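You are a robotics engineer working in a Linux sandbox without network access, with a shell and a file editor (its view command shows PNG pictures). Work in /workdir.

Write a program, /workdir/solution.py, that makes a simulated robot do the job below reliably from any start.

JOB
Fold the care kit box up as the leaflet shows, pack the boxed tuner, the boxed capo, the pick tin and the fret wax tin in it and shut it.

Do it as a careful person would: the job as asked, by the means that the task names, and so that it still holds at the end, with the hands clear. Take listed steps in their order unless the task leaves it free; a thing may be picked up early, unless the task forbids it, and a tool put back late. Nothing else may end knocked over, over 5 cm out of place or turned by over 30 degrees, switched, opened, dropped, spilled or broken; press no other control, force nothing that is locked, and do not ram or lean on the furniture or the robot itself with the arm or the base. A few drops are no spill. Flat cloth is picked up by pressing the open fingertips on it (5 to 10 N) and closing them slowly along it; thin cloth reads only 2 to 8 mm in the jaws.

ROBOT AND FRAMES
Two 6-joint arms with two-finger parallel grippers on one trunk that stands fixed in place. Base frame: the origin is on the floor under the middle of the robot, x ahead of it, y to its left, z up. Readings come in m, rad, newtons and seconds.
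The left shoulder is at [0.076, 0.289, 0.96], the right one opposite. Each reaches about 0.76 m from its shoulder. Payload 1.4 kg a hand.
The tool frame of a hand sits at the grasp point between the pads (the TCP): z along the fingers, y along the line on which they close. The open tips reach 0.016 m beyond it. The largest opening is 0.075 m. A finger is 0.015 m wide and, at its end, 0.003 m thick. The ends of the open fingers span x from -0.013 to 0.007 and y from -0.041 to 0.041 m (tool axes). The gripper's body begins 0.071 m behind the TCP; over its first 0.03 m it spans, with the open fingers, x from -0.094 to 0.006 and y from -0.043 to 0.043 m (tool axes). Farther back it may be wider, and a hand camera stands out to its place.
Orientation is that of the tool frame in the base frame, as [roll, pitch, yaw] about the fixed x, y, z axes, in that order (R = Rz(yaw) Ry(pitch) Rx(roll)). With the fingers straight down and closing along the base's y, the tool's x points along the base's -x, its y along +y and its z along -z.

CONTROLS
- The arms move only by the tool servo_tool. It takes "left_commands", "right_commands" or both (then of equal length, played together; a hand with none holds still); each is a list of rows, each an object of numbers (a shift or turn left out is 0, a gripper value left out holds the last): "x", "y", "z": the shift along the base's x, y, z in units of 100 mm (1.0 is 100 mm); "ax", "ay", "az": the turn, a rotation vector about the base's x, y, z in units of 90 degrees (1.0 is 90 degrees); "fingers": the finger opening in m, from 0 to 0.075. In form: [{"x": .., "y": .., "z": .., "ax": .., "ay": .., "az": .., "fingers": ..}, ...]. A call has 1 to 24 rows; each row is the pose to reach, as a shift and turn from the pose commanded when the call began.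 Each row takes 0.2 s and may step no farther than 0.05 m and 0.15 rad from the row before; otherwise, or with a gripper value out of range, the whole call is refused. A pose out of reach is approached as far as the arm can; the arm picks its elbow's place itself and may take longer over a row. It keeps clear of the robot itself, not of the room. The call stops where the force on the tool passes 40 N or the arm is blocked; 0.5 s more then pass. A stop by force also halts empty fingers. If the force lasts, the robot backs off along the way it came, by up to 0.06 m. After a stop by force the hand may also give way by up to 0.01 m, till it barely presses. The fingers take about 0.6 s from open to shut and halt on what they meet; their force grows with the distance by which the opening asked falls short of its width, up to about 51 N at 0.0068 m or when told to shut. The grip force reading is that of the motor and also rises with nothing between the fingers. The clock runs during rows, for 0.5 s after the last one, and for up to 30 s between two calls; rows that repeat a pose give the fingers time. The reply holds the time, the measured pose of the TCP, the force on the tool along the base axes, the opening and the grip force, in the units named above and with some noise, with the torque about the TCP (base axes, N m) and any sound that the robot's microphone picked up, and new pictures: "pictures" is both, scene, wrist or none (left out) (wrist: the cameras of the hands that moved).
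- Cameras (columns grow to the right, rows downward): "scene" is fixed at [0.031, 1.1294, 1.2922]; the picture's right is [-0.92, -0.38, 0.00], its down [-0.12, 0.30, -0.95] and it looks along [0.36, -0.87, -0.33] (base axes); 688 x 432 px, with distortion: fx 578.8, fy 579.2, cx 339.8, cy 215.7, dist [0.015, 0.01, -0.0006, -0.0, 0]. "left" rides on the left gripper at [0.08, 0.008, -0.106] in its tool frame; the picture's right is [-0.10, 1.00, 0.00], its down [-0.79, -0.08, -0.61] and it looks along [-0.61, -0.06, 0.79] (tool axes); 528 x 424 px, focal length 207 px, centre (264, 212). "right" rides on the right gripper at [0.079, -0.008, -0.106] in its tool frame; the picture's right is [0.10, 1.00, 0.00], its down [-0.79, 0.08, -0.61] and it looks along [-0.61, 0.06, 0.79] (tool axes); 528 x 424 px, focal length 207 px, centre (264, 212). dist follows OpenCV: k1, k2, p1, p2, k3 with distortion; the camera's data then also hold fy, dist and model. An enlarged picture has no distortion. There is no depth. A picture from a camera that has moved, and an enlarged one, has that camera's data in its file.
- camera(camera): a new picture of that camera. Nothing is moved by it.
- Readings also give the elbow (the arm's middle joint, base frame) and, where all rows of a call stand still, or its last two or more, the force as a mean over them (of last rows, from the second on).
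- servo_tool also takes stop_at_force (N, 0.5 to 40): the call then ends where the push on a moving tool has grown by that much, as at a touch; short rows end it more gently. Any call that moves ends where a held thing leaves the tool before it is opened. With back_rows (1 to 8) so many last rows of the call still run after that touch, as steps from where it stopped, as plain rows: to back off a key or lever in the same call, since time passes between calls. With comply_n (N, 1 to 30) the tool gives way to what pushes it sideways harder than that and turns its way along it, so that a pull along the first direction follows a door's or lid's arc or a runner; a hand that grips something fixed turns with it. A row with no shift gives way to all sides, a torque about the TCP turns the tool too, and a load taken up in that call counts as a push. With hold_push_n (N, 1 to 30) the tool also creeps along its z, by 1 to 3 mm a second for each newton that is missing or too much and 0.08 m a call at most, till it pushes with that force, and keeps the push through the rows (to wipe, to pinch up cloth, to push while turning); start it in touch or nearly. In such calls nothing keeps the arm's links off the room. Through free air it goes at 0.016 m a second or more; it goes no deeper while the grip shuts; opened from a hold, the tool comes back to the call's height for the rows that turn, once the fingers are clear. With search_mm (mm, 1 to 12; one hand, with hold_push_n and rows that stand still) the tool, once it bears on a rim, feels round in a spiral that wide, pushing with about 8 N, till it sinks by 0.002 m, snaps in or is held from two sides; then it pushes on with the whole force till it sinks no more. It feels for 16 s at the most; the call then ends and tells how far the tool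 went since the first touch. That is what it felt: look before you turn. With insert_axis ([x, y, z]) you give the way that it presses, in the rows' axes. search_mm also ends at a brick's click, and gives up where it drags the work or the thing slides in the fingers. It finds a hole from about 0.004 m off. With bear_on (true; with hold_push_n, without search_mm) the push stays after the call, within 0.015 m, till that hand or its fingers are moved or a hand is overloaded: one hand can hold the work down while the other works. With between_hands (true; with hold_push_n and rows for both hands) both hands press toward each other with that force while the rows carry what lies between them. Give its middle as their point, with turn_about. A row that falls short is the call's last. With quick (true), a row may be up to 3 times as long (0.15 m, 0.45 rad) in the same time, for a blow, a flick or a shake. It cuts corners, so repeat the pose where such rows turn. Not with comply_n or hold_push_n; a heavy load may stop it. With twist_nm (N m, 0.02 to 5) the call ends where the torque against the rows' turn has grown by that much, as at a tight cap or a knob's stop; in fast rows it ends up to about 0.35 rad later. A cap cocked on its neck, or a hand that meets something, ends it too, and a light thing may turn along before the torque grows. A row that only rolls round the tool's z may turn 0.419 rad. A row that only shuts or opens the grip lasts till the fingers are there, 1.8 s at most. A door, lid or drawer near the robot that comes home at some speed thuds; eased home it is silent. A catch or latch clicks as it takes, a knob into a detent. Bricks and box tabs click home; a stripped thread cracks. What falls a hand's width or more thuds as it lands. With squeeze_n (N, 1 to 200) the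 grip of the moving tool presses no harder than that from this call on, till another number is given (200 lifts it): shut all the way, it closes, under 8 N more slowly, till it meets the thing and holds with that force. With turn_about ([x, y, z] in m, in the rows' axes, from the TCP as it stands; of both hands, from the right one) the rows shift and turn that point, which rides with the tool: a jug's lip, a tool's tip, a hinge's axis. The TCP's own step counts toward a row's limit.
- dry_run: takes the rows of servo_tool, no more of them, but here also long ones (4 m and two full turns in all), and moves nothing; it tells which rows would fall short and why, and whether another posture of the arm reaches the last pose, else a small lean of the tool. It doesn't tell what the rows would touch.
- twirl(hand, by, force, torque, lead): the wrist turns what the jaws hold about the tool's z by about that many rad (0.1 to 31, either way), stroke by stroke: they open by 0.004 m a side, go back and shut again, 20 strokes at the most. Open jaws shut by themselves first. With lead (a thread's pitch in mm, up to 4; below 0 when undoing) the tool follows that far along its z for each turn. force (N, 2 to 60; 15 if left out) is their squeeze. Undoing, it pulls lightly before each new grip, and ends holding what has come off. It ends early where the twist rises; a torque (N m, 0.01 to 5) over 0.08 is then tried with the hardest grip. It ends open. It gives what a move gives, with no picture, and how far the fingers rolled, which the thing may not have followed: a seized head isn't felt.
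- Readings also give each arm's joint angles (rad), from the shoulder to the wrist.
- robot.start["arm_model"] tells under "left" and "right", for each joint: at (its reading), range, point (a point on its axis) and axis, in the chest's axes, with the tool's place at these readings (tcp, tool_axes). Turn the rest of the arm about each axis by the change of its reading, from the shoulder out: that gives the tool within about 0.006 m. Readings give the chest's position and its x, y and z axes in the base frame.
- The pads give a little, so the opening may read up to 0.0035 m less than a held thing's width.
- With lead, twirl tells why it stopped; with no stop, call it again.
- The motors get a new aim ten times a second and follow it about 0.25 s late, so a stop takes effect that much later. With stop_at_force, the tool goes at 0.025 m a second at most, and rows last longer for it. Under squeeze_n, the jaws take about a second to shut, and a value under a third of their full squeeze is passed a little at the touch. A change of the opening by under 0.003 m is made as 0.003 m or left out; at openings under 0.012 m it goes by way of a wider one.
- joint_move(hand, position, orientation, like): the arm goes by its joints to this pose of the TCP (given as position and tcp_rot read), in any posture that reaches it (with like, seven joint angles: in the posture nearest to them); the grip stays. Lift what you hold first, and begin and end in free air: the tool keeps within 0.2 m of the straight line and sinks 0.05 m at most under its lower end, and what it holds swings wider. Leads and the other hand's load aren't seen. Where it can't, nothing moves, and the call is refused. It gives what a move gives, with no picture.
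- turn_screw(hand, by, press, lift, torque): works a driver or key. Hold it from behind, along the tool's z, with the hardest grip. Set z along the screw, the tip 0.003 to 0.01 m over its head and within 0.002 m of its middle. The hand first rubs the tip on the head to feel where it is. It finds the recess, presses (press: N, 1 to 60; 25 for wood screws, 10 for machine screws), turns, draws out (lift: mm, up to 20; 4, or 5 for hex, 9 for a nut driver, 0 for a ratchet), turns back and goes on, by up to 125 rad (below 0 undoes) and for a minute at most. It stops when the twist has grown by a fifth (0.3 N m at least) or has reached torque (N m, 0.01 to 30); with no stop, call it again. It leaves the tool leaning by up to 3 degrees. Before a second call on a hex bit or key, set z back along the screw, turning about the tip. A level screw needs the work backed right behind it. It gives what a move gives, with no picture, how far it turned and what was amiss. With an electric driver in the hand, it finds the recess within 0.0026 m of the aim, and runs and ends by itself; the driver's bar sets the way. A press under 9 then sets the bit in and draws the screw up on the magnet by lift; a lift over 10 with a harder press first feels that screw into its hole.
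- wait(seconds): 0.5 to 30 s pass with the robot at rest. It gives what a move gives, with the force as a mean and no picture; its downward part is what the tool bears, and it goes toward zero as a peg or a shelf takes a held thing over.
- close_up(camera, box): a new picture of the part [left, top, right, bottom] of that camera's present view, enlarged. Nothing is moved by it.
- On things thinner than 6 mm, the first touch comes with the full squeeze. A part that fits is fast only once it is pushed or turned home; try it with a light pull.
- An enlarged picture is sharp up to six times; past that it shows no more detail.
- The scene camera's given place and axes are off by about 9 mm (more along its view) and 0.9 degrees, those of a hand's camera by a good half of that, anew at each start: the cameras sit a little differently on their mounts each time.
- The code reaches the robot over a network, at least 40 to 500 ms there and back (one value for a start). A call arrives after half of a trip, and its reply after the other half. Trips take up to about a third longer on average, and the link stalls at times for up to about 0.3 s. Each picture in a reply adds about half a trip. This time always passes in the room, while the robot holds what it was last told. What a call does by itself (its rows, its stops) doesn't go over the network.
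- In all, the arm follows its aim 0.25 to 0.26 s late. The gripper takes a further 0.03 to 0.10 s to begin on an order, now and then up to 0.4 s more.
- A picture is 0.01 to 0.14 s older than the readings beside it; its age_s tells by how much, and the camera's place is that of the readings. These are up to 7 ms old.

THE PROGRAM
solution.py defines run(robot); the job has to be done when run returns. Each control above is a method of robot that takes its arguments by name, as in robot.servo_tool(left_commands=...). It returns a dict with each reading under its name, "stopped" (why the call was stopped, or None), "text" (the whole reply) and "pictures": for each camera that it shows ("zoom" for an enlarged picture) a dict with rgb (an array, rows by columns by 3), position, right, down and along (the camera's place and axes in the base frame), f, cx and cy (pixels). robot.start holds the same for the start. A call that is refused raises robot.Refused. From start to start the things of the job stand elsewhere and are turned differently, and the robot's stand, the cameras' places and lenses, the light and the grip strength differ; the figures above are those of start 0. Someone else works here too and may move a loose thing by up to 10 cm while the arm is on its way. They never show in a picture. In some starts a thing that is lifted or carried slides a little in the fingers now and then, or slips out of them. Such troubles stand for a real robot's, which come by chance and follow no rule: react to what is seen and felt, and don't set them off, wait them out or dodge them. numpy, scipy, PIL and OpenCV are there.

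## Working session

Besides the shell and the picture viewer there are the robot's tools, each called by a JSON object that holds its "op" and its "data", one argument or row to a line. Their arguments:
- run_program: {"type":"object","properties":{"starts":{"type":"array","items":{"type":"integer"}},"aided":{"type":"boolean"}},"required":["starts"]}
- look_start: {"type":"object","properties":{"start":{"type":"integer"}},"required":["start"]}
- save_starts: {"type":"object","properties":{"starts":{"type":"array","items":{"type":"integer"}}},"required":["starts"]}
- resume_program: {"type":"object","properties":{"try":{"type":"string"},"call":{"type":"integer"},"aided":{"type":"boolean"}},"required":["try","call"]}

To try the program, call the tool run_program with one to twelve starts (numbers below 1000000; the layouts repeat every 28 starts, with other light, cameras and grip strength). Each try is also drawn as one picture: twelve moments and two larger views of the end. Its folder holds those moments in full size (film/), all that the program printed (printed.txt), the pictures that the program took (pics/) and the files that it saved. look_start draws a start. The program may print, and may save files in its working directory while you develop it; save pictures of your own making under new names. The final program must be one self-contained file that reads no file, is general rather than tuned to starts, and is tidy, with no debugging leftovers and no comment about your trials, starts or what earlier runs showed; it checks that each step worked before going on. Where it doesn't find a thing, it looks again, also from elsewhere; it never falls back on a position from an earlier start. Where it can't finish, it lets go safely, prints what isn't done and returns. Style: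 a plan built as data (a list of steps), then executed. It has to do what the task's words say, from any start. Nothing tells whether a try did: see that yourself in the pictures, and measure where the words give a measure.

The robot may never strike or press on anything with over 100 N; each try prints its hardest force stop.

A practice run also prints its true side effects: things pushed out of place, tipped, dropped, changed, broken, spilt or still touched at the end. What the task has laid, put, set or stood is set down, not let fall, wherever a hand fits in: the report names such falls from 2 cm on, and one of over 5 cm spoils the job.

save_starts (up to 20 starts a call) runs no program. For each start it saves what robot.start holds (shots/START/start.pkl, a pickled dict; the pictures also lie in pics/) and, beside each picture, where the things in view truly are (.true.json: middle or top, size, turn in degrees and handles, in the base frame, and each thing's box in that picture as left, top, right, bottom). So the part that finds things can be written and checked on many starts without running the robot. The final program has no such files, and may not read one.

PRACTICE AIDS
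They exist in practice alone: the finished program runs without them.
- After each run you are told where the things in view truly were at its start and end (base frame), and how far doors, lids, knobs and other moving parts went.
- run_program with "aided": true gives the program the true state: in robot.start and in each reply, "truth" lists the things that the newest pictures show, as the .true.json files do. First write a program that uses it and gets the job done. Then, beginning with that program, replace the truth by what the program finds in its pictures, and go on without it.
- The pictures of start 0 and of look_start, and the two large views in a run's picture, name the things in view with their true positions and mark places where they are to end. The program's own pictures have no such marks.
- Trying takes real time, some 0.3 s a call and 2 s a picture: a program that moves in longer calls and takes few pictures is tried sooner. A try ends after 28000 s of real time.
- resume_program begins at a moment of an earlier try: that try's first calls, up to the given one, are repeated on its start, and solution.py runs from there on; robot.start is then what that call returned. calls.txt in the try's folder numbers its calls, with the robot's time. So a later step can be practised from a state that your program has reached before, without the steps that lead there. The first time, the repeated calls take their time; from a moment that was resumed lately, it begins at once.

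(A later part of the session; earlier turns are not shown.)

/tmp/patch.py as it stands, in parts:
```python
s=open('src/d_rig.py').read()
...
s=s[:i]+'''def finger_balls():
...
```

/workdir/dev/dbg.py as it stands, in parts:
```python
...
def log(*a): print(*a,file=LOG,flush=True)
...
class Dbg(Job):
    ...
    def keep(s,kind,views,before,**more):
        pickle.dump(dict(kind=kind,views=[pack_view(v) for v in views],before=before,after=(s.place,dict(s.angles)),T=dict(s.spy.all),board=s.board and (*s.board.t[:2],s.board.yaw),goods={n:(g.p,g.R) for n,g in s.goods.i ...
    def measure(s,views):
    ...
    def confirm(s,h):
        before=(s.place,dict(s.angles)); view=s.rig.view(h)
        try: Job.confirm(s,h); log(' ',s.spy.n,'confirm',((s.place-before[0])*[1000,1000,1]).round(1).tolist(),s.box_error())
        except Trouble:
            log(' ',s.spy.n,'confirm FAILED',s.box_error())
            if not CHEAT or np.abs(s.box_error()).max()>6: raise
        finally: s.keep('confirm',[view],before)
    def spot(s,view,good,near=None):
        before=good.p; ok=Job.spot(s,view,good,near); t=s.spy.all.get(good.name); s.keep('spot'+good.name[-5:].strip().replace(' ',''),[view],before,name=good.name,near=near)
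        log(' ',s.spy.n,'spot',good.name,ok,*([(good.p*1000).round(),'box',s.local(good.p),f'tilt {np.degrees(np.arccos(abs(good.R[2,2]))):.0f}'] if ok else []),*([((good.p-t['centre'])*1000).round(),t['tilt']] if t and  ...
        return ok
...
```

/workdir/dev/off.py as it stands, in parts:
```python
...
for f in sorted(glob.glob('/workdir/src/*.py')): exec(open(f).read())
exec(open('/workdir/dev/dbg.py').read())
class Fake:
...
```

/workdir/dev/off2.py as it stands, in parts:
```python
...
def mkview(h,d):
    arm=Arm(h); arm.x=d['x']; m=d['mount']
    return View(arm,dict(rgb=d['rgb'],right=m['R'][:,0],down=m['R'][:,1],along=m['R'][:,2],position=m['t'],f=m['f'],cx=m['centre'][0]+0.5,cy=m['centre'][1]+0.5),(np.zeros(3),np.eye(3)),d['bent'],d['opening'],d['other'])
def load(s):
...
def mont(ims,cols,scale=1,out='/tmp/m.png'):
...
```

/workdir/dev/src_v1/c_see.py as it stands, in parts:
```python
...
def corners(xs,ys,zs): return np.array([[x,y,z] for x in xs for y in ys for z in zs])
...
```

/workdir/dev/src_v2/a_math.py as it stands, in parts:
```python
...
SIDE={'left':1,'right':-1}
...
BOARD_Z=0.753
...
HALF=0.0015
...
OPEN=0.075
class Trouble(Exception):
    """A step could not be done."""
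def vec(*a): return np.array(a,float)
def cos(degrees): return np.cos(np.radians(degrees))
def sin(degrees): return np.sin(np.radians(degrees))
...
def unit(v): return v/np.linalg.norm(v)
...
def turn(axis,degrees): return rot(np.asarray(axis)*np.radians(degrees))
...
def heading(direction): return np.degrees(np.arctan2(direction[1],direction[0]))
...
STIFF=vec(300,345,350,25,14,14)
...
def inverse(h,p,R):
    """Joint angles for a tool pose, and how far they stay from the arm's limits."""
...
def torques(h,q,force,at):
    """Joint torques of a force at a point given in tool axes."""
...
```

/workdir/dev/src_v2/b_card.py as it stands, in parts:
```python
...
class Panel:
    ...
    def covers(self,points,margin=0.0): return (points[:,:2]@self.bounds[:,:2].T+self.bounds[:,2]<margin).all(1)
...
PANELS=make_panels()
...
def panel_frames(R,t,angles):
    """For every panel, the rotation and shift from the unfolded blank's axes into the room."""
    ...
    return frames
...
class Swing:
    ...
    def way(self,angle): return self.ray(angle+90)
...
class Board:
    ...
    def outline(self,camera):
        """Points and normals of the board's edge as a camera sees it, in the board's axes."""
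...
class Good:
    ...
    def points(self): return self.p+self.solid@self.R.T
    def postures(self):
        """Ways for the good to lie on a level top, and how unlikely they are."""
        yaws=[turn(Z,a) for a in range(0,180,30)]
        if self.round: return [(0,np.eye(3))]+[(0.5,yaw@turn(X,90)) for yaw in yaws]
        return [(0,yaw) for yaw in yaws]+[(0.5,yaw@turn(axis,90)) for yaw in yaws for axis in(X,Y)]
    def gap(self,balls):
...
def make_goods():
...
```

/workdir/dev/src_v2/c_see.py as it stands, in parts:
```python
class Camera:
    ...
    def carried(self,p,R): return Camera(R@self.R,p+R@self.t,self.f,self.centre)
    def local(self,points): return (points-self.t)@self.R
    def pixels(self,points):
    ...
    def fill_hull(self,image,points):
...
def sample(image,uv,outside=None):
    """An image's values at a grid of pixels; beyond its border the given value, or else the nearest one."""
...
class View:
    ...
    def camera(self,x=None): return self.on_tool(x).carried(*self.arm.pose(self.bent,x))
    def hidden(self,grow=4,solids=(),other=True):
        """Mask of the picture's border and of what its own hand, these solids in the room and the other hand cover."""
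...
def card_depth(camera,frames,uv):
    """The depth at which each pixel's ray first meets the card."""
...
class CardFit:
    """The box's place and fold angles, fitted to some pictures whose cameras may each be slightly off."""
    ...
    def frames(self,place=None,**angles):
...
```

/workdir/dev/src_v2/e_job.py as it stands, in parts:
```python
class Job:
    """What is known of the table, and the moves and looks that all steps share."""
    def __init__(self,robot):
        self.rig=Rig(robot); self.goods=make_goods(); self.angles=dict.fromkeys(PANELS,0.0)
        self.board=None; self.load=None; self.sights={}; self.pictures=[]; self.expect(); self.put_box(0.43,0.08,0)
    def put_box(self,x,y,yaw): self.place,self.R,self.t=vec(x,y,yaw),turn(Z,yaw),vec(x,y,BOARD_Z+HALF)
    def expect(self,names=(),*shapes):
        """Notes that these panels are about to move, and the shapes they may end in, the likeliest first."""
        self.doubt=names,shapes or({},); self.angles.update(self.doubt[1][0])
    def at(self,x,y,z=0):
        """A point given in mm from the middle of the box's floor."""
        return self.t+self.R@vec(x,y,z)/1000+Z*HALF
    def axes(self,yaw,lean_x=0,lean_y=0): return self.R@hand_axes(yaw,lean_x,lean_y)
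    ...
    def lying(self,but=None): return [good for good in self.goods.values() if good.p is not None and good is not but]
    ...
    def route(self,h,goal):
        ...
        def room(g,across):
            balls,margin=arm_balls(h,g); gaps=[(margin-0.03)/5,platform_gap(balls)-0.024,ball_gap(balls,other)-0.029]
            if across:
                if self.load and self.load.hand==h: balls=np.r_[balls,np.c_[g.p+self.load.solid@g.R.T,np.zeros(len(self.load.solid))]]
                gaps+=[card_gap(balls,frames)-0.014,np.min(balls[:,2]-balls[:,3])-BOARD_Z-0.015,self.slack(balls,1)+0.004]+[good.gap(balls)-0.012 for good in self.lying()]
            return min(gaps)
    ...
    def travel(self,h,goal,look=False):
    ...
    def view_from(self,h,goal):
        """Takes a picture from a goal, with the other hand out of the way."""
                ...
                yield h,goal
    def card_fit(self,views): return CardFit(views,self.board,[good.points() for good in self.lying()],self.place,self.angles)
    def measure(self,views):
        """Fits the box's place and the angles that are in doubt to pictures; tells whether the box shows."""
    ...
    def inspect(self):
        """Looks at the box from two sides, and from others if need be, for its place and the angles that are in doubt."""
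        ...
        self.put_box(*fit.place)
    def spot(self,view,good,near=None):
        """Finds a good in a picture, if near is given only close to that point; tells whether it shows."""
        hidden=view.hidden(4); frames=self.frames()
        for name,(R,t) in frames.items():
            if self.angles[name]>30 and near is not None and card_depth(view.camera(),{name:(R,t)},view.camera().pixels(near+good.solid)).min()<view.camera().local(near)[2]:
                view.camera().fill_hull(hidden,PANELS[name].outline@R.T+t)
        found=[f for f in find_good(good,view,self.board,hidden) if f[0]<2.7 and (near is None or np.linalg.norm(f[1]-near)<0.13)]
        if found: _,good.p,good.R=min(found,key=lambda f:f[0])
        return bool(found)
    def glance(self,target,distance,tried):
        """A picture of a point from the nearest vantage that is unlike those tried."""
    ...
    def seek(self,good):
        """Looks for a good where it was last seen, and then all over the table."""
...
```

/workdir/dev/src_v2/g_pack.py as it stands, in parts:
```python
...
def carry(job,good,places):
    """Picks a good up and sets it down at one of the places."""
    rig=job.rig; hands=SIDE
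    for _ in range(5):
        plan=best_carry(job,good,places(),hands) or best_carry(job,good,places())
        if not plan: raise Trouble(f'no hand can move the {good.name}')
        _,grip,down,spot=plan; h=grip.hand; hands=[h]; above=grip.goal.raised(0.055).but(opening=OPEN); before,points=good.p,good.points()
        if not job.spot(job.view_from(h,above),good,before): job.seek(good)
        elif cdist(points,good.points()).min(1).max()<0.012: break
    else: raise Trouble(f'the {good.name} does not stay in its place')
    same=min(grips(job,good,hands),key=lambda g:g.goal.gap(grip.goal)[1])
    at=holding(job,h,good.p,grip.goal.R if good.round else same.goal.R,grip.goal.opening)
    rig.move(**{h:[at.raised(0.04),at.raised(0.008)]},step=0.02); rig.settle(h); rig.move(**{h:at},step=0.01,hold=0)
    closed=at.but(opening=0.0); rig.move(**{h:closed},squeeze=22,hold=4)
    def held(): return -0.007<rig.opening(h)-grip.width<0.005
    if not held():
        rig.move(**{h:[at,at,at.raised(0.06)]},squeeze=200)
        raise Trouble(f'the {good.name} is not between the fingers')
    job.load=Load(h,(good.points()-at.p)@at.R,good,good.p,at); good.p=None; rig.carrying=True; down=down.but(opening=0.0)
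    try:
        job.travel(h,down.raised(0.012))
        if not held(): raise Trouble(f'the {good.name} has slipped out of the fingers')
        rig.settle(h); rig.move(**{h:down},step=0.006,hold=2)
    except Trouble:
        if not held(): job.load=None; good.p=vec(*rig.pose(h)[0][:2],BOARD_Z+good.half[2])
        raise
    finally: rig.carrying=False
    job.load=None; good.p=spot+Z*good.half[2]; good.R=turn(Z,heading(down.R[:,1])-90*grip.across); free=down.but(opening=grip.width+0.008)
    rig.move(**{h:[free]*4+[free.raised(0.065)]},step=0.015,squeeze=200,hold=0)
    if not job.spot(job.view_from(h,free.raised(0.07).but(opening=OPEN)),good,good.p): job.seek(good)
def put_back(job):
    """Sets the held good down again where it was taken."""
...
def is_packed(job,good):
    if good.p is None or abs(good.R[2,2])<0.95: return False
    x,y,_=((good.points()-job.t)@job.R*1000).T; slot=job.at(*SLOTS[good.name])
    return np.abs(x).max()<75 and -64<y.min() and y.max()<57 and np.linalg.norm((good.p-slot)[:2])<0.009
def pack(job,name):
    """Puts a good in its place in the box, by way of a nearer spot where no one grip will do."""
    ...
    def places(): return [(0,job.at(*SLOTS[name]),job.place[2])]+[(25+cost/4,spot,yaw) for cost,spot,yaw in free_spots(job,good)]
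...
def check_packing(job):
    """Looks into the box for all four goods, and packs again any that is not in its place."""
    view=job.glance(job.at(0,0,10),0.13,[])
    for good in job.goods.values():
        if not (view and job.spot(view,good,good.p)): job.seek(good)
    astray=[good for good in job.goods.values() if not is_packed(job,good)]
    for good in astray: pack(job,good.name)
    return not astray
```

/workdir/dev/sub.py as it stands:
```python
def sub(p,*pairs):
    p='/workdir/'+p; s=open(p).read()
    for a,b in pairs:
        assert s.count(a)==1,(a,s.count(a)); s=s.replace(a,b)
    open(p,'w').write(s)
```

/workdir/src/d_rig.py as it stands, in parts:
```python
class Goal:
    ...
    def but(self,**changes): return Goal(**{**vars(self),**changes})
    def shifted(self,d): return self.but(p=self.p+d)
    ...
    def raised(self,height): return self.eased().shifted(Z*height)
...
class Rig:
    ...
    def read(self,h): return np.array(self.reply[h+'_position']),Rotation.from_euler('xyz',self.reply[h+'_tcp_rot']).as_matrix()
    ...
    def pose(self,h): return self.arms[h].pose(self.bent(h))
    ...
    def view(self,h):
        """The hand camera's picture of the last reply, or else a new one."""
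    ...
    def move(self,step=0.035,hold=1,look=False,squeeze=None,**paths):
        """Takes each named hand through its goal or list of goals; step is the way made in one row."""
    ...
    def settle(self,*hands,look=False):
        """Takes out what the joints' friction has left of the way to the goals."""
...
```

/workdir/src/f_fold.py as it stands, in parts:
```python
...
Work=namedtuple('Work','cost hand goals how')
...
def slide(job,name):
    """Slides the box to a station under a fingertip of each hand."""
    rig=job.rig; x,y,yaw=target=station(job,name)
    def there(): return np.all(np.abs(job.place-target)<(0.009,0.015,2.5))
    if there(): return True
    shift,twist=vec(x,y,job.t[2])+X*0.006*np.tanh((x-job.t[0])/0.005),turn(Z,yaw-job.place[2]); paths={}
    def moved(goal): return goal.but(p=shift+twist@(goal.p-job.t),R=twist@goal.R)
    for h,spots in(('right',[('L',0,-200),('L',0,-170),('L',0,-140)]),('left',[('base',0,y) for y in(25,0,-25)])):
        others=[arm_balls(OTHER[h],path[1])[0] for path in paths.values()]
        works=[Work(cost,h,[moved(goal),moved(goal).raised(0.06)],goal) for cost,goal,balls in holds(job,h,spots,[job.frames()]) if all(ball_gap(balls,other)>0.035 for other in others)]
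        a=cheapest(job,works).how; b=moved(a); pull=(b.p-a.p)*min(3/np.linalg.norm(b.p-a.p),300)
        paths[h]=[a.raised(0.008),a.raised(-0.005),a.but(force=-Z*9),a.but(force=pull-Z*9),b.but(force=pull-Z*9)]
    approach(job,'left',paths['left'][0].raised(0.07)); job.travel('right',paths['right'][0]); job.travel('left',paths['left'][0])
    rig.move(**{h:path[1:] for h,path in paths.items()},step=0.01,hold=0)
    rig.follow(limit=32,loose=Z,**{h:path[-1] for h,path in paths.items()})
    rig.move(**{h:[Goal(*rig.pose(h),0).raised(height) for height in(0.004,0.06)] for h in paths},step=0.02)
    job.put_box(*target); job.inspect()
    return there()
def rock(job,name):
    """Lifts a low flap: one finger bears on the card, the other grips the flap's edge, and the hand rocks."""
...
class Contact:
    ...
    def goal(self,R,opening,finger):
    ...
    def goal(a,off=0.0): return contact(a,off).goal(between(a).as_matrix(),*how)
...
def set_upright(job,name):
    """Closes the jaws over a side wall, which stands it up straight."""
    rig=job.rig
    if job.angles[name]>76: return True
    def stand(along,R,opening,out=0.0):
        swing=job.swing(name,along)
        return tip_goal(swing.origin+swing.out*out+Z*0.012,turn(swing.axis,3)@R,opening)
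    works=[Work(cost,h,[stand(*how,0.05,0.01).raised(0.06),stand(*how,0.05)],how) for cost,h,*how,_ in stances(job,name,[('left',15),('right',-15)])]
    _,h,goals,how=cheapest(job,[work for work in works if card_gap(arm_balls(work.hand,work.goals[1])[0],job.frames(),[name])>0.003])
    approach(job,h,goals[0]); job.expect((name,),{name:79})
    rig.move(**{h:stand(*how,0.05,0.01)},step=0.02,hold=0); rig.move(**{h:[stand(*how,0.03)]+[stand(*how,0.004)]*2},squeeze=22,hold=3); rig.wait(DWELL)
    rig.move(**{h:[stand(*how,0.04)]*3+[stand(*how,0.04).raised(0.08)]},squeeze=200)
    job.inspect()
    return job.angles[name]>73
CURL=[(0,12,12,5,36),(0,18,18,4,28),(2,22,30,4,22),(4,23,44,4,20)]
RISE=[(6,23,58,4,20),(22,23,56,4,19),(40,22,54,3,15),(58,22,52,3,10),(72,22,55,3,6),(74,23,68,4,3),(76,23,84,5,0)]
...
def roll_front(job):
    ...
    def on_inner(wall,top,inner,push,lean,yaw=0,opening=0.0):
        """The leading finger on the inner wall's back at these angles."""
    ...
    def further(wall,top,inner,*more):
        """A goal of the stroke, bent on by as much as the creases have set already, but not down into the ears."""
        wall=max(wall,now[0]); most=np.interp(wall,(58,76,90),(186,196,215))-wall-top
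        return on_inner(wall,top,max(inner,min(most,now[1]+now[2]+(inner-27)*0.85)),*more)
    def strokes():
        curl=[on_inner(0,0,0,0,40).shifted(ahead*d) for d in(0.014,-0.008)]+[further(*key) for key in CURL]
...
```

```bash
cd /workdir && sed -n '1,76p;161,228p' src/c_see.py
```

```text
class Camera:
    """A pinhole camera; the columns of R are the picture's right, its down, and the way it looks."""
    def __init__(self,R,t,f,centre): self.R,self.t,self.f,self.centre=R,t,f,centre
    def moved(self,x): return Camera(rot(x[3:6])@self.R,self.t+x[:3],self.f,self.centre)
    def carried(self,p,R): return Camera(R@self.R,p+R@self.t,self.f,self.centre)
    def local(self,points): return (points-self.t)@self.R
    def pixels(self,points):
        q=self.local(points)
        return q[...,:2]/np.maximum(q[...,2:],1e-3)*self.f+self.centre
    def rays(self,uv): return np.c_[(uv-self.centre)/self.f,np.ones(len(uv))]@self.R.T
    def on_level(self,uv,z):
        """Where the rays through these pixels meet the level z."""
        rays=self.rays(uv)
        return self.t+rays*(z-self.t[2])/np.minimum(rays[:,2:],-1e-3)
    def fill_hull(self,image,points):
        points=points[self.local(points)[:,2]>0.01]
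        if len(points)>2: cv2.fillConvexPoly(image,cv2.convexHull(np.round(np.clip(self.pixels(points),-4000,4000)).astype(np.int32)),1)
def hand_solids(opening):
    """Convex solids, in tool axes, that together cover a gripper."""
    sections=[(0,-0.011,0.003),(0.028,-0.033,0.008),(0.055,-0.06,0.018),(0.072,-0.093,0.022)]
    solids=[corners((-0.093,0.005),(-0.045,0.045),(-0.058,-0.088)),corners((-0.075,-0.013),(-0.03,0.03),(-0.088,-0.2))]
    for s in(1,-1):
        rings=[corners((back,0.005),(s*opening/2,s*(opening/2+thick)),[TIP-up]) for up,back,thick in sections]
        solids+=[np.r_[rings[0],rings[1]],np.concatenate(rings[1:])]
    return solids
def sample(image,uv,outside=None):
    """An image's values at a grid of pixels; beyond its border the given value, or else the nearest one."""
    if not uv.size: return np.zeros(uv.shape[:-1])
    uv=np.clip(uv,-9999,9999).astype(np.float32); border={'borderMode':cv2.BORDER_REPLICATE} if outside is None else {'borderValue':outside}
    return cv2.remap(image,uv[...,0],uv[...,1],cv2.INTER_LINEAR,**border)
def falls(image,uv,normals,reach):
    """How steeply an image falls along the normals, at each whole pixel within reach of the points."""
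    profile=sample(image,uv[:,None]+np.arange(-reach-1,reach+2)[:,None]*normals[:,None])
    return profile[:,:-2]-profile[:,2:]
def peaks(strength):
    """For each row, the offset of its peak from its middle, the nearer peaks being preferred, and its height."""
    reach=strength.shape[1]//2; steps=np.arange(1-reach,reach)
    k=np.argmax(strength[:,1:-1]*(1-0.4*(steps/(reach-1))**2),1); i=np.arange(len(k))
    a,b,c=strength[i,k],strength[i,k+1],strength[i,k+2]
    return steps[k]+np.clip(0.5*(a-c)/np.minimum(a-2*b+c,-1e-6),-1,1),b
class View:
    """A hand camera's picture with the arms' state at that moment."""
    def __init__(self,arm,picture,read,bent,opening,other):
        self.arm,self.bent,self.opening,self.other=arm,bent,opening,other
        self.rgb=np.asarray(picture['rgb']); self.shape=self.rgb.shape[:2]; p,R=read
        axes=np.array([picture['right'],picture['down'],picture['along']]).T
        self.mount=Camera(R.T@axes,R.T@(picture['position']-p),picture['f'],vec(picture['cx'],picture['cy'])-0.5)
        smooth=cv2.GaussianBlur(self.rgb.astype(np.float32),(0,0),0.7)
        self.warmth=np.log((smooth[...,0]+15)/(smooth[...,2]+15)); self.light=np.log(smooth.sum(2)+60)
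        self.tint=np.log((smooth[...,::2]+5)/(smooth[...,1:2]+5))
    def on_tool(self,x=None):
        x=self.arm.x if x is None else x
        camera=self.mount.moved(x[9:15]); camera.f*=1+x[15]
        return camera
    def camera(self,x=None): return self.on_tool(x).carried(*self.arm.pose(self.bent,x))
    def hidden(self,grow=4,solids=(),other=True):
        """Mask of the picture's border and of what its own hand, these solids in the room and the other hand cover."""
        own=np.pad(np.zeros(np.subtract(self.shape,2),np.uint8),1,constant_values=1); far=np.zeros_like(own); p,R,opening=self.other
        for solid in hand_solids(self.opening): self.on_tool().fill_hull(own,solid)
        if other: solids=[*solids,*(p+solid@R.T for solid in hand_solids(opening)+[corners((-0.02,0.1),(-0.02,0.02),(-0.1,-0.13))])]
        for solid in solids: self.camera().fill_hull(far,solid)
        return np.float32(cv2.dilate(own,None,iterations=grow)|cv2.dilate(far,None,iterations=grow+3))
    def finger_edges(self):
        """Points on the outlines of the open fingers' ends: in tool axes, where they show, and their normals."""
        camera=self.on_tool(); up=np.arange(0.002,0.026,0.002); n=len(up); half=self.opening/2; found=[]
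        shifts=corners(range(-26,27),range(-26,27))[:,None]
        for s in(1,-1):
            outer=np.c_[np.full(n,0.005),s*(half+0.0032+0.18*up),TIP-up]; inner=np.c_[-0.01-0.7*up,np.full(n,s*(half+0.0011)),TIP-up]
            points=np.r_[outer,inner,[[0.005,s*(half+0.0012),TIP]]]; uv=camera.pixels(points)
            a,b=unit(uv[n-1]-uv[0]),unit(uv[2*n-1]-uv[n])
            normals=np.array([[s*a[1],-s*a[0]]]*n+[[-s*b[1],s*b[0]]]*n+[[0,-1]])
            score=np.clip(sample(self.light,uv+shifts+2*normals)-sample(self.light,uv+shifts-2*normals),-0.5,0.5)
            uv=uv+shifts[np.argmax(score.mean(1)+0.15*score[:,-1])]
            offset,size=peaks(-falls(self.light,uv,normals,4)); ok=size>0.15
            found.append((points[ok],(uv+offset[:,None]*normals)[ok],normals[ok]))
        return [np.concatenate(part) for part in zip(*found)]
def find_good(good,view,board,hidden):
    """The poses that explain patches of the good's colour in a picture, each with its misfit in mm."""
    camera=view.camera(); ways=np.array([(cos(a),sin(a)) for a in range(0,360,10)]); found=[]
    colour=good.colour(*np.moveaxis(view.tint-view.arm.board_tint,2,0))
    mask=cv2.morphologyEx(np.uint8((colour>1)&(view.hidden(1)==0)),cv2.MORPH_OPEN,None)
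    count,labels=cv2.connectedComponents(cv2.dilate(mask,None,iterations=2)); labels*=mask
    for k in np.flatnonzero(np.bincount(labels.ravel(),minlength=count)[1:]>60)+1:
        patch=np.argwhere(labels==k)[:,::-1]; outer=patch[np.argmax(patch@ways.T,0)]; level=camera.on_level(outer,BOARD_Z+0.012)
        middle=(level.min(0)+level.max(0))/2; size=cv2.contourArea(np.float32(level[:,:2]))/good.radius**2
        free=clear_of(hidden,outer+3*ways); reach=np.sum(outer*ways,1)+1.2
        if not 0.6<size<8 or free.sum()<18 or board.beyond(middle)>0.17: continue
        def fit(doubt,p,R):
            def residuals(x): return (np.max(camera.pixels(p+x[:3]+good.solid@(rot(x[3:])@R).T)@ways.T,0)-reach)[free]
            x=np.zeros(6)
            for scale in(10,3,1.5): x,r,_=solve(residuals,x,vec(0.02,0.02,0.0004,0.012,0.012,0.5),scale,rounds=2)
            return doubt+np.minimum(np.abs(r),4).mean()*camera.local(p)[2]/camera.f*1000,p+x[:3],rot(x[3:])@R
        level_fits=[fit(doubt,vec(*middle[:2],board.level(middle,0.01)+np.abs(R[2])@good.half),R)+(doubt,R) for doubt,R in good.postures()]
        _,p,R,doubt,posture=min(level_fits,key=lambda f:f[0]); R=turn(Z,np.degrees(rotvec(R@posture.T)[2]))@posture
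        found.append(min((fit(doubt,vec(*p[:2],z),tip@R) for z,tip in board.rests(p,good.solid@R.T)),key=lambda f:f[0]))
    return found
def family(name):
    """A panel and all that hang on it."""
    return [name]+[member for child,panel in PANELS.items() if panel.parent==name for member in family(child)]
class CardFit:
    """The box's place and fold angles, fitted to some pictures whose cameras may each be slightly off."""
    def __init__(self,views,board,solids,place,angles):
        self.views,self.board,self.place,self.angles=views,board,vec(*place),dict(angles)
        self.cameras=[view.camera() for view in views]; self.masks=[view.hidden(4,solids) for view in views]
    def frames(self,place=None,**angles):
        x,y,yaw=self.place if place is None else place
        return panel_frames(turn(Z,yaw),vec(x,y,BOARD_Z+HALF),{**self.angles,**angles})
    def edges(self,panels,**angles):
        frames=self.frames(**angles)
        return [card_edges(camera,frames,mask,self.board,panels) for camera,mask in zip(self.cameras,self.masks)]
    def support(self,panels,**angles):
        """For each point of these panels' edges, how well the pictures bear it out, from 0 to 1."""
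        return np.concatenate([np.clip(edges.contrast(view,1).max(1),0,1) for view,edges in zip(self.views,self.edges(panels,**angles))])
    def score(self,panels,**angles): return np.sum(self.support(panels,**angles)-0.5)
    def quality(self,panels):
        support=self.support(panels)
        return support.sum()/(len(support)+3)
    def scan(self,name,span):
        """Takes the angle, up to span from the present one, that the pictures bear out best where no other edge lies."""
        start=self.angles[name]; tried=np.arange(max(-4,start-span),min(start+span,116),2.0); moving=family(name)
        rest=copy.copy(self); rest.masks=[mask.copy() for mask in self.masks]
        for mask,edges in zip(rest.masks,self.edges([other for other in PANELS if other not in moving])):
            for uv in edges.uv.round().astype(int).tolist(): cv2.circle(mask,uv,3,1,-1)
        self.angles[name]=max(tried,key=lambda a:rest.score(moving,**{name:a})-abs(a-start)*0.05)
    def refine(self,panels,loose,shift,reaches):
        """Fits the place, the cameras and the loose angles to the edges of these panels."""
        place,cameras,angles=self.place,self.cameras,self.angles; count=3+6*len(cameras)
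        sigma=np.r_[shift,shift,shift*400,[0.001,0.001,0.001,0.005,0.005,0.005]*len(cameras),[4]*len(loose)]; x=np.zeros(len(sigma))
        def state(x):
            return place+x[:3],[c.moved(d) for c,d in zip(cameras,x[3:count].reshape(-1,6))],{**angles,**{n:angles[n]+d for n,d in zip(loose,x[count:])}}
        def residuals(x):
            place,cameras,angles=state(x); frames=self.frames(place,**angles)
            return np.concatenate([edges.misses(camera,frames)*np.where(edges.on_board,0.6,0.3) for edges,camera in zip(found,cameras)])
        for reach in reaches:
            found=[edges.matched(view,reach) for view,edges in zip(self.views,self.edges(panels))]
            x=solve(residuals,x,sigma,reach/5,rounds=2)[0]; self.place,self.cameras,self.angles=state(x)
    def search(self,panels,span):
        """Looks for the box anywhere within span of its last place."""
        R,t=turn(Z,self.place[2]),vec(*self.place[:2],0); outlines=[]
        for camera,edges in zip(self.cameras,self.edges(panels)):
            edges=edges.only(edges.on_board); room=placed(self.frames(),edges.names,edges.points)
            normals=camera.on_level(edges.uv+edges.normals,BOARD_Z)-camera.on_level(edges.uv,BOARD_Z)
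            outlines.append((((room-t)@R)[::2],(normals@R/np.linalg.norm(normals,axis=1)[:,None])[::2]))
        self.place=vec(*best_place(self.views,outlines,self.place,(span,span,span*250),(span/16,span/16,span*30),span/16+0.002)[1])
```

```bash
cd /workdir && for s in 7 8; do sed -n '/^30 pack/,$p' runs/089_start$s/log.txt | grep -v '^    #' | cut -c1-130 | head -16; done; cat dev/bench_spot.py | head -30; sed -n 1,30p dev/off2.py
```

```text
30 pack the fret wax tin call 642 1002s
  644 spot fret wax tin True [ 362. -419.  749.] box [ -14.8 -447.3   -7. ] tilt 0 [ 3.  1. -0.] 0
  655 spot fret wax tin True [439. -19. 775.] box [ 29.7 -43.3  19. ] tilt 90 [-7. -0. 10.] 0
  658 spot fret wax tin True [443. -32. 762.] box [ 34.8 -55.6   6. ] tilt 0 [ -3. -13.  -3.] 0
  660 spot fret wax tin True [448. -23. 762.] box [ 39.4 -46.5   6. ] tilt 0 [ 2. -4. -3.] 0
  670 spot fret wax tin True [444. -13. 762.] box [ 34.8 -36.1   6. ] tilt 0 [ 2. -4. -3.] 0
31 check the packing call 670 1041s
  672 spot boxed tuner True [377.  61. 764.] box [-38.8  32.4   8. ] tilt 0 [ 1.  8. -3.] 0
  672 spot boxed capo True [457.  54. 762.] box [42.2 31.4  6. ] tilt 0 [ 2.  6. -3.] 0
  672 spot pick tin True [322.   2. 777.] box [-88.6 -31.1  21. ] tilt 90 [-53.  12.  13.] 0
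  672 spot fret wax tin True [445.  -3. 762.] box [ 35.  -26.6   6. ] tilt 0 [ 3.  6. -3.] 0
  TROUBLE 672 Trouble('no hand can move the boxed capo')
  681 measure True [1, -1, 0] [412.0, 26.0, -5.0] 
  683 spot boxed tuner True [376.  61. 764.] box [-39.1  31.4   8. ] tilt 0 [-0.  8. -3.] 0
  683 spot boxed capo True [455.  53. 762.] box [41.1 30.   6. ] tilt 0 [ 0.  5. -3.] 0
  683 spot pick tin True [270.  44. 764.] box [-142.7    6.6    8. ] tilt 90 [-105.   54.    0.] 0
30 pack the fret wax tin call 655 973s
  658 spot fret wax tin True [ 341. -423.  749.] box [ -60.7 -453.9   -7. ] tilt 0 [23. -3. -0.] 0
  669 spot fret wax tin True [436.  -1. 762.] box [ 35.4 -32.3   6. ] tilt 0 [18.  6. -3.] 0
31 check the packing call 669 989s
  672 spot boxed tuner True [368.  57. 764.] box [-33.   25.6   7.9] tilt 0 [24.  1. -3.] 0
  672 spot boxed capo True [440.  62. 762.] box [39. 31.  6.] tilt 0 [24.  1. -3.] 0
  672 spot pick tin True [370.  -7. 762.] box [-30.5 -38.1   5.6] tilt 0 [24. -1. -2.] 0
  672 spot fret wax tin True [447.  -8. 762.] box [ 46.1 -39.3   6. ] tilt 0 [29. -1. -3.] 0
  676 spot fret wax tin True [437.  -3. 775.] box [ 36.1 -34.7  19. ] tilt 90 [19.  4. 10.] 0
  TROUBLE 676 Trouble('no hand can move the fret wax tin')
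  686 measure True [1, 0, -1] B=44/37 L=0/10 [401.0, 31.0, 0.0] WRONG
  688 spot boxed tuner True [366.  57. 764.] box [-34.8  26.    8. ] tilt 0 [22.  1. -3.] 0
  688 spot boxed capo True [438.  62. 762.] box [37.2 30.8  6. ] tilt 0 [22.  1. -3.] 0
  688 spot pick tin True [368.  -7. 762.] box [-33.2 -37.7   5.6] tilt 0 [22. -1. -2.] 0
  688 spot fret wax tin True [445.  -9. 762.] box [ 44.  -39.7   6. ] tilt 0 [27. -2. -3.] 0
  692 spot fret wax tin True [438.  -4. 775.] box [ 36.9 -34.9  19. ] tilt 90 [20.  3. 10.] 0
exec(open('/workdir/dev/bench.py').read().split("if __name__")[0])
def two(f):
    D=pickle.load(open(f,'rb')); d=D['views'][0]; v=mkview(d['h'],d); v.arm.board_tint=d['tint']; g=make_goods()[D['name']]; b=Board(*D['board']); t=D['T'].get(D['name'])
    if not t: return []
    return [(round(a,2),round(np.linalg.norm(p-t['centre'])*1000),f[14:-4]) for a,p,R in find_good(g,v,b,v.hidden(4))]
import multiprocessing as mp
R=sum(mp.Pool(2).map(two,sorted(f for r in sys.argv[1:] for f in glob.glob(f'/workdir/runs/{r}*/keep_*spot*.pkl'))),[])
print('true',np.percentile([a for a,e,f in R if e<25],[5,50,90,100]),sorted((r for r in R if r[1]<25),reverse=True)[:6]); print('false',sorted(r for r in R if r[1]>=25)[:10])
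import pickle,glob,sys,time
exec(''.join(open(f).read() for f in sorted(glob.glob('/workdir/src/*.py'))))
np.set_printoptions(precision=4,suppress=True,linewidth=200)
def mkview(h,d):
    arm=Arm(h); arm.x=d['x']; m=d['mount']
    return View(arm,dict(rgb=d['rgb'],right=m['R'][:,0],down=m['R'][:,1],along=m['R'][:,2],position=m['t'],f=m['f'],cx=m['centre'][0]+0.5,cy=m['centre'][1]+0.5),(np.zeros(3),np.eye(3)),d['bent'],d['opening'],d['other'])
def load(s):
    D=pickle.load(open(f'/workdir/runs/069_start{s}/views.pkl','rb')); D['views']=[(tag,mkview(h,d),T) for tag,h,d,T in D['data']]; return D
def mont(ims,cols,scale=1,out='/tmp/m.png'):
    ims=[cv2.resize(i,None,fx=scale,fy=scale,interpolation=cv2.INTER_AREA if scale<1 else cv2.INTER_NEAREST) for i in ims]; H=max(i.shape[0] for i in ims); W=max(i.shape[1] for i in ims)
    M=np.zeros((H*((len(ims)+cols-1)//cols),W*cols,3),np.uint8)
    for k,i in enumerate(ims): M[k//cols*H:k//cols*H+i.shape[0],k%cols*W:k%cols*W+i.shape[1]]=i
    cv2.imwrite(out,M[...,::-1])
```

```bash
cd /workdir && cat > /tmp/a.py <<'E'
exec(open('/workdir/dev/off2.py').read())
ims=[]
for f in ['089_start7/keep_655_spot*','089_start7/keep_672_spotktin*','089_start8/keep_672_spotxtin*','089_start8/keep_676_spot*']:
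    f=glob.glob('/workdir/runs/'+f)[0]; D=pickle.load(open(f,'rb')); d=D['views'][0]; v=mkview(d['h'],d); v.arm.board_tint=d['tint']; g=make_goods()[D['name']]
    colour=g.colour(*np.moveaxis(v.tint-v.arm.board_tint,2,0)); im=v.rgb.copy()
    cs,_=cv2.findContours(np.uint8(colour>1),cv2.RETR_LIST,cv2.CHAIN_APPROX_NONE); cv2.drawContours(im,cs,-1,(255,0,255),1); ims.append(im)
mont(ims,2)
E
python3 /tmp/a.py
```

```text
(no output)
```

View /tmp/m.png

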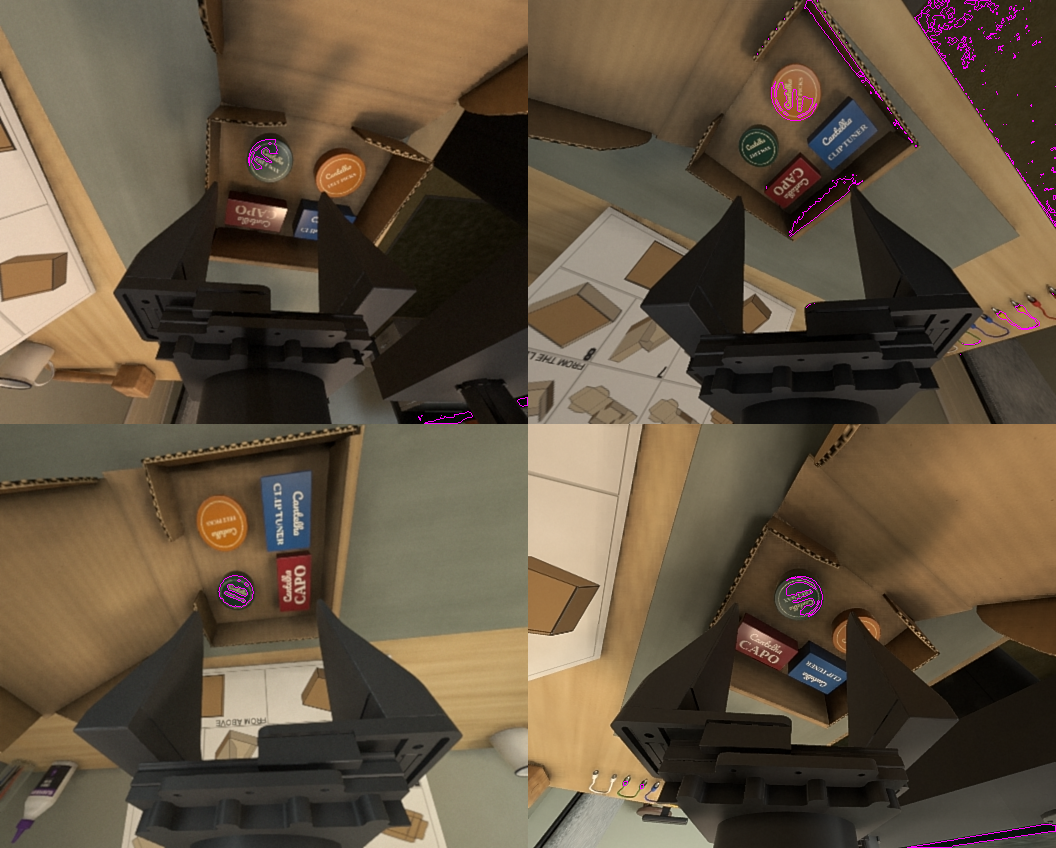

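```bash
cd /workdir && cp -r src dev/src_v3 && cat > /tmp/e.py <<'E'
exec(open('/workdir/dev/sub.py').read())
sub('src/c_see.py',('def family(name):','''def trace_good(good,view,hidden):
    """Looks for the outline of a level good's top close to where it was put; gives how well it shows, and its pose."""
    ways=np.array([(cos(a),sin(a),0) for a in range(5,360,10)]); image=np.dstack([view.tint,view.light]); found=[]
    reach=good.radius if good.round else np.min(good.half[:2]/np.abs(ways[:,:2]),1)[:,None]
    steps=np.linspace(-0.018,0.018,25); places=good.p+corners(steps,steps,[0])
    for yaw in[0] if good.round else range(-12,13,4):
        R=turn(Z,yaw)@good.R
        inner,outer=(view.camera().pixels(places[:,None]+(ways*(reach+d)+Z*good.half[2])@R.T) for d in(-0.0013,0.0013))
        edge=np.minimum(np.linalg.norm(sample(image,inner)-sample(image,outer),axis=2)/0.25,1); free=sample(hidden,outer,1.0)==0
        support=np.sum(edge*free,1)/(free.sum(1)+3); k=np.argmax(support); found.append((support[k],places[k],R))
    return max(found,key=lambda f:f[0])
def family(name):'''))
E
python3 /tmp/e.py; cat > dev/bench_trace.py <<'E'
exec(open('/workdir/dev/off2.py').read())
rng=np.random.default_rng(0)
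def two(f):
    D=pickle.load(open(f,'rb')); d=D['views'][0]; v=mkview(d['h'],d); g=make_goods()[D['name']]; t=D['T'].get(D['name']); p,R=D['goods'][D['name']]
    if not t or t['tilt']>2 or D['near'] is None: return []
    place,angles=D['before']; off=np.r_[D['off'][:2],0]; c=np.array(t['centre'])+off; c[2]-=0.002*(c[2]>0.76); fr=panel_frames(turn(Z,place[2]),vec(*place[:2],BOARD_Z+HALF),angles)
    hid=v.hidden(4); cam=v.camera()
    for name,(Rr,tt) in fr.items():
        if angles[name]>30 and card_depth(cam,{name:(Rr,tt)},cam.pixels(c+g.solid)).min()<cam.local(c)[2]: cam.fill_hull(hid,PANELS[name].outline@Rr.T+tt)
    g.R=turn(Z,heading(R[:,0])+3) if R is not None else np.eye(3); g.p=c+np.r_[rng.uniform(-0.006,0.006,2),0]; s,q,_=trace_good(g,v,hid)
    out=[(1,round(s,2),round(np.linalg.norm((q-c)[:2])*1000),f[14:-4])]
    for a in range(0,360,60):
        g.p=c+vec(cos(a),sin(a),0)*0.055; s,q,_=trace_good(g,v,hid)
        if all(np.linalg.norm((q-off-D['T'][n]['centre'])[:2])>0.015 for n in make_goods() if n in D['T']): out.append((0,round(s,2),a,f[14:-4]))
    return out
import multiprocessing as mp
R=sum(mp.Pool(2).map(two,sorted(f for r in sys.argv[1:] for f in glob.glob(f'/workdir/runs/{r}*/keep_*spot*.pkl'))),[])
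T=sorted(r[1:] for r in R if r[0]); F=sorted((r[1:] for r in R if not r[0]),reverse=True)
print(len(T),'true',np.percentile([t[0] for t in T],[0,5,20,50,100]),'err',np.percentile([t[1] for t in T],[50,90,100])); print(*[(float(a),b,c) for a,b,c in T[:6]],sep='\n'); print('false',np.percentile([t[0] for t in F],[50,90,99,100]))
E
export OMP_NUM_THREADS=1 OPENBLAS_NUM_THREADS=1; python3 dev/bench_trace.py 089 088
```

```text
multiprocessing.pool.RemoteTraceback: 
"""
Traceback (most recent call last):
  File "/workdir/dev/bench_trace.py", line 6, in two
    place,angles=D['before']; off=np.r_[D['off'][:2],0]; c=np.array(t['centre'])+off; c[2]-=0.002*(c[2]>0.76); fr=panel_frames(turn(Z,place[2]),vec(*place[:2],BOARD_Z+HALF),angles)
    ^^^^^^^^^^^^
ValueError: too many values to unpack (expected 2)
"""

The above exception was the direct cause of the following exception:

Traceback (most recent call last):
  File "/workdir/dev/bench_trace.py", line 17, in <module>
    R=sum(mp.Pool(2).map(two,sorted(f for r in sys.argv[1:] for f in glob.glob(f'/workdir/runs/{r}*/keep_*spot*.pkl'))),[])
          ~~~~~~~~~~~~~~^^^^^^^^^^^^^^^^^^^^^^^^^^^^^^^^^^^^^^^^^^^^^^^^^^^^^^^^^^^^^^^^^^^^^^^^^^^^^^^^^^^^^^^^^^^^^^^
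ValueError: too many values to unpack (expected 2)
```

```bash
cd /workdir && sed -i "s/place,angles=D\['before'\]/place,angles=D['after']/" dev/bench_trace.py; export OMP_NUM_THREADS=1 OPENBLAS_NUM_THREADS=1; python3 dev/bench_trace.py 089 088 2>&1 | tail -12
```

```text
93 true [0.   0.88 0.92 0.92 0.92] err [ 4.   6.8 24. ]
(0.0, 24, '089_start7/keep_705_spotktin')
(0.8, 4, '089_start5/keep_030_spotxtin')
(0.86, 6, '089_start8/keep_723_spotxtin')
(0.88, 5, '089_start8/keep_704_spotxtin')
(0.88, 6, '089_start8/keep_688_spotxtin')
(0.88, 9, '089_start8/keep_672_spotxtin')
false [0.44   0.68   0.7955 0.9   ]
```

```bash
cd /workdir && export OMP_NUM_THREADS=1 OPENBLAS_NUM_THREADS=1; for t in 0.18 0.4 0.55; do sed -i -E "s#(outer\),axis=2\))/[0-9.]+,1\)#\1/$t,1)#" src/c_see.py; echo $t; python3 dev/bench_trace.py 089 088 2>&1 | sed -n '1p;3p;$p'; done
```

```text
0.18
93 true [0.   0.92 0.92 0.92 0.92] err [ 4.  6. 26.]
(0.87, 2, '089_start5/keep_030_spotxtin')
false [0.5   0.759 0.86  0.92 ]
0.4
93 true [0.    0.716 0.834 0.89  0.92 ] err [ 3.  6. 24.]
(0.63, 4, '089_start5/keep_030_spotxtin')
false [0.37 0.58 0.71 0.8 ]
0.55
93 true [0.    0.57  0.674 0.78  0.91 ] err [ 3.  6. 24.]
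(0.49, 5, '089_start5/keep_030_spotxtin')
false [0.31   0.484  0.6228 0.73  ]
```

```bash
cd /workdir && sed -i -E "s#(outer\),axis=2\))/[0-9.]+,1\)#\1/0.33,1)#" src/c_see.py && cat > /tmp/e.py <<'E'
exec(open('/workdir/dev/sub.py').read())
sub('src/e_job.py',
("""self.expect(); self.put_box(0.43,0.08,0)
    def put_box(self,x,y,yaw): self.place,self.R,self.t=vec(x,y,yaw),turn(Z,yaw),vec(x,y,BOARD_Z+HALF)
""","""self.expect(); self.put_box(0.43,0.08,0)
    def put_box(self,x,y,yaw):
        \"\"\"Notes the box's place; what lies in it goes along.\"\"\"
        R,t=turn(Z,yaw),vec(x,y,BOARD_Z+HALF)
        for good in self.lying():
            if PANELS['base'].covers((good.p-self.t)[None]@self.R)[0]: good.p,good.R=t+R@self.R.T@(good.p-self.t),R@self.R.T@good.R
        self.place,self.R,self.t=vec(x,y,yaw),R,t
"""),
("""    def card_fit(self,views): return CardFit(views,self.board,[good.points() for good in self.lying()],self.place,self.angles)
""","""    def carried(self,h,goal):
        \"\"\"The points of what a hand holds when it stands at a goal.\"\"\"
        return [goal.p+self.load.solid@goal.R.T] if self.load and self.load.hand==h else []
    def card_fit(self,views):
        solids=[good.points() for good in self.lying()]+[points for h in SIDE for points in self.carried(h,self.rig.goal[h])]
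        return CardFit(views,self.board,solids,self.place,self.angles)
"""),
("""                if self.load and self.load.hand==h: balls=np.r_[balls,np.c_[g.p+self.load.solid@g.R.T,np.zeros(len(self.load.solid))]]
""","""                for points in self.carried(h,g): balls=np.r_[balls,np.c_[points,np.zeros(len(points))]]
"""),
("""    def spot(self,view,good,near=None):
        \"\"\"Finds a good in a picture, if near is given only close to that point; tells whether it shows.\"\"\"
        hidden=view.hidden(4); frames=self.frames()
        for name,(R,t) in frames.items():
            if self.angles[name]>30 and near is not None and card_depth(view.camera(),{name:(R,t)},view.camera().pixels(near+good.solid)).min()<view.camera().local(near)[2]:
                view.camera().fill_hull(hidden,PANELS[name].outline@R.T+t)
        found=""","""    def screened(self,view,good,near):
        \"\"\"Mask of what may hide a good near a point: the hands, and the walls that stand before it.\"\"\"
        hidden=view.hidden(4); camera=view.camera()
        for name,(R,t) in self.frames().items():
            if self.angles[name]>30 and card_depth(camera,{name:(R,t)},camera.pixels(near+good.solid)).min()<camera.local(near)[2]:
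                camera.fill_hull(hidden,PANELS[name].outline@R.T+t)
        return hidden
    def trace(self,view,good):
        \"\"\"Tells by its outline in a picture whether a good lies flat about where it was put, and corrects its pose.\"\"\"
        support,p,R=trace_good(good,view,self.screened(view,good,good.p))
        if support>0.72: good.p,good.R=p,R
        return support>0.72
    def spot(self,view,good,near=None):
        \"\"\"Finds a good by its colour, if near is given only close to that point; tells whether it shows.\"\"\"
        hidden=view.hidden(4) if near is None else self.screened(view,good,near)
        found="""))
sub('src/b_card.py',("[(0.5,yaw@turn(X,90)) for yaw in yaws]","[(0.8,yaw@turn(X,90)) for yaw in yaws]"),("[(0.5,yaw@turn(axis,90))","[(0.8,yaw@turn(axis,90))"))
sub('src/g_pack.py',
("""        job.travel(h,down.raised(0.012))
        if not held(): raise Trouble(f'the {good.name} has slipped out of the fingers')
        rig.settle(h); rig.move(**{h:down},step=0.006,hold=2)
""","""        job.travel(h,down.raised(0.06),look=True); before=job.t
        if not held(): raise Trouble(f'the {good.name} has slipped out of the fingers')
        if PANELS['base'].covers((spot-job.t)[None]@job.R)[0]: job.confirm(h); spot=spot+job.t-before; down=down.shifted(job.t-before)
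        rig.move(**{h:down.raised(0.012)},step=0.02); rig.settle(h); rig.move(**{h:down},step=0.006,hold=2)
"""),
("""    if not job.spot(job.view_from(h,free.raised(0.07).but(opening=OPEN)),good,good.p): job.seek(good)
""","""    view=job.view_from(h,free.raised(0.07).but(opening=OPEN))
    if not (job.trace(view,good) or job.spot(view,good,good.p)): job.seek(good)
"""),
("""    return np.abs(x).max()<75 and -64<y.min() and y.max()<57 and np.linalg.norm((good.p-slot)[:2])<0.009
""","""    return np.abs(x).max()<78 and -69<y.min() and y.max()<59 and np.linalg.norm((good.p-slot)[:2])<0.013
"""),
("""    view=job.glance(job.at(0,0,10),0.13,[])
    for good in job.goods.values():
        if not (view and job.spot(view,good,good.p)): job.seek(good)
    astray=[good for good in job.goods.values() if not is_packed(job,good)]
    for good in astray: pack(job,good.name)
    return not astray
""","""    astray=list(job.goods.values()); tried=[]
    for _ in range(3):
        view=astray and job.glance(job.at(0,0,10),0.13,tried)
        if view: job.measure([view]); astray=[good for good in astray if not (good.p is not None and job.trace(view,good) and is_packed(job,good))]
    for good in astray: job.seek(good); pack(job,good.name)
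    return all(is_packed(job,good) for good in job.goods.values())
"""))
sub('src/f_fold.py',
("""    def there(): return np.all(np.abs(job.place-target)<(0.009,0.015,2.5))
    if there(): return True
""","""    if np.all(np.abs(job.place-target)<(0.009,0.015,3)): return True
"""),
("""    for h,spots in(('right',""","""    def wedging(h,goal):
        \"\"\"How much harder the fingertip bears down for each newton with which it pushes along the way.\"\"\"
        down,along=(torques(h,inverse(h,goal.p,goal.R)[0],way,goal.at)/np.sqrt(STIFF) for way in(Z,unit(moved(goal).p-goal.p)))
        return abs(down@along)/(down@down)
    for h,spots in(('right',"""),
("works=[Work(cost,h,[moved(goal),","works=[Work(cost+12*wedging(h,goal),h,[moved(goal),"),
("min(3/np.linalg.norm(b.p-a.p),300)","min(3.5/np.linalg.norm(b.p-a.p),350)"),
("""    job.put_box(*target); job.inspect()
    return there()
""","""    job.put_box(*target); job.inspect()
    return np.all(np.abs(job.place-target)<(0.013,0.025,5))
"""),
("return job.angles[name]>73\n","return job.angles[name]>69\n"),
("""        \"\"\"A goal of the stroke, bent on by as much as the creases have set already, but not down into the ears.\"\"\"
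        wall=max(wall,now[0]); most=np.interp(wall,(58,76,90),(186,196,215))-wall-top
        return on_inner(wall,top,max(inner,min(most,now[1]+now[2]+(inner-27)*0.85)),*more)
""","""        \"\"\"A goal of the stroke, bent on where the creases have set already, but not down into the ears.\"\"\"
        wall=max(wall,now[0]); spring=12+(wall-now[0])/2 if now[0]>8 else min(47,top+inner-24)
        return on_inner(wall,top,max(inner,min(now[1]+now[2]+spring,np.interp(wall,(58,72,90),(172,186,215))-wall)-top),*more)
"""))
sub('dev/dbg.py',("    def spot(s,view,good,near=None):","""    def trace(s,view,good):
        before=good.p; ok=Job.trace(s,view,good); t=s.spy.all.get(good.name)
        log(' ',s.spy.n,'spot',good.name,'trace' if ok else 'NOTRACE',(good.p*1000).round(),'box',s.local(good.p),*([((good.p-t['centre']-np.r_[s.off[:2],0])*1000).round(),t['tilt']] if t else []))
        if not ok: s.keep('trace',[view],before,name=good.name,near=before)
        return ok
    def spot(s,view,good,near=None):"""),("((good.p-t['centre'])*1000).round(),t['tilt']] if t and ok","((good.p-t['centre']-np.r_[s.off[:2],0])*1000).round(),t['tilt']] if t and ok"))
E
python3 /tmp/e.py; ./mk "CHEAT=False" 090_start2 "17:FIRST=16;STOP=17;FWATCH='W T I'" 089_start5 "16:STOP=17;FWATCH='W T I'" 089_start4 "14:STOP=17;FWATCH='W T I'" 089_start10 "16:STOP=18"
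```

```text
resume 090_start2 call 376
resume 089_start5 call 314
resume 089_start4 call 330
resume 089_start10 call 292
```

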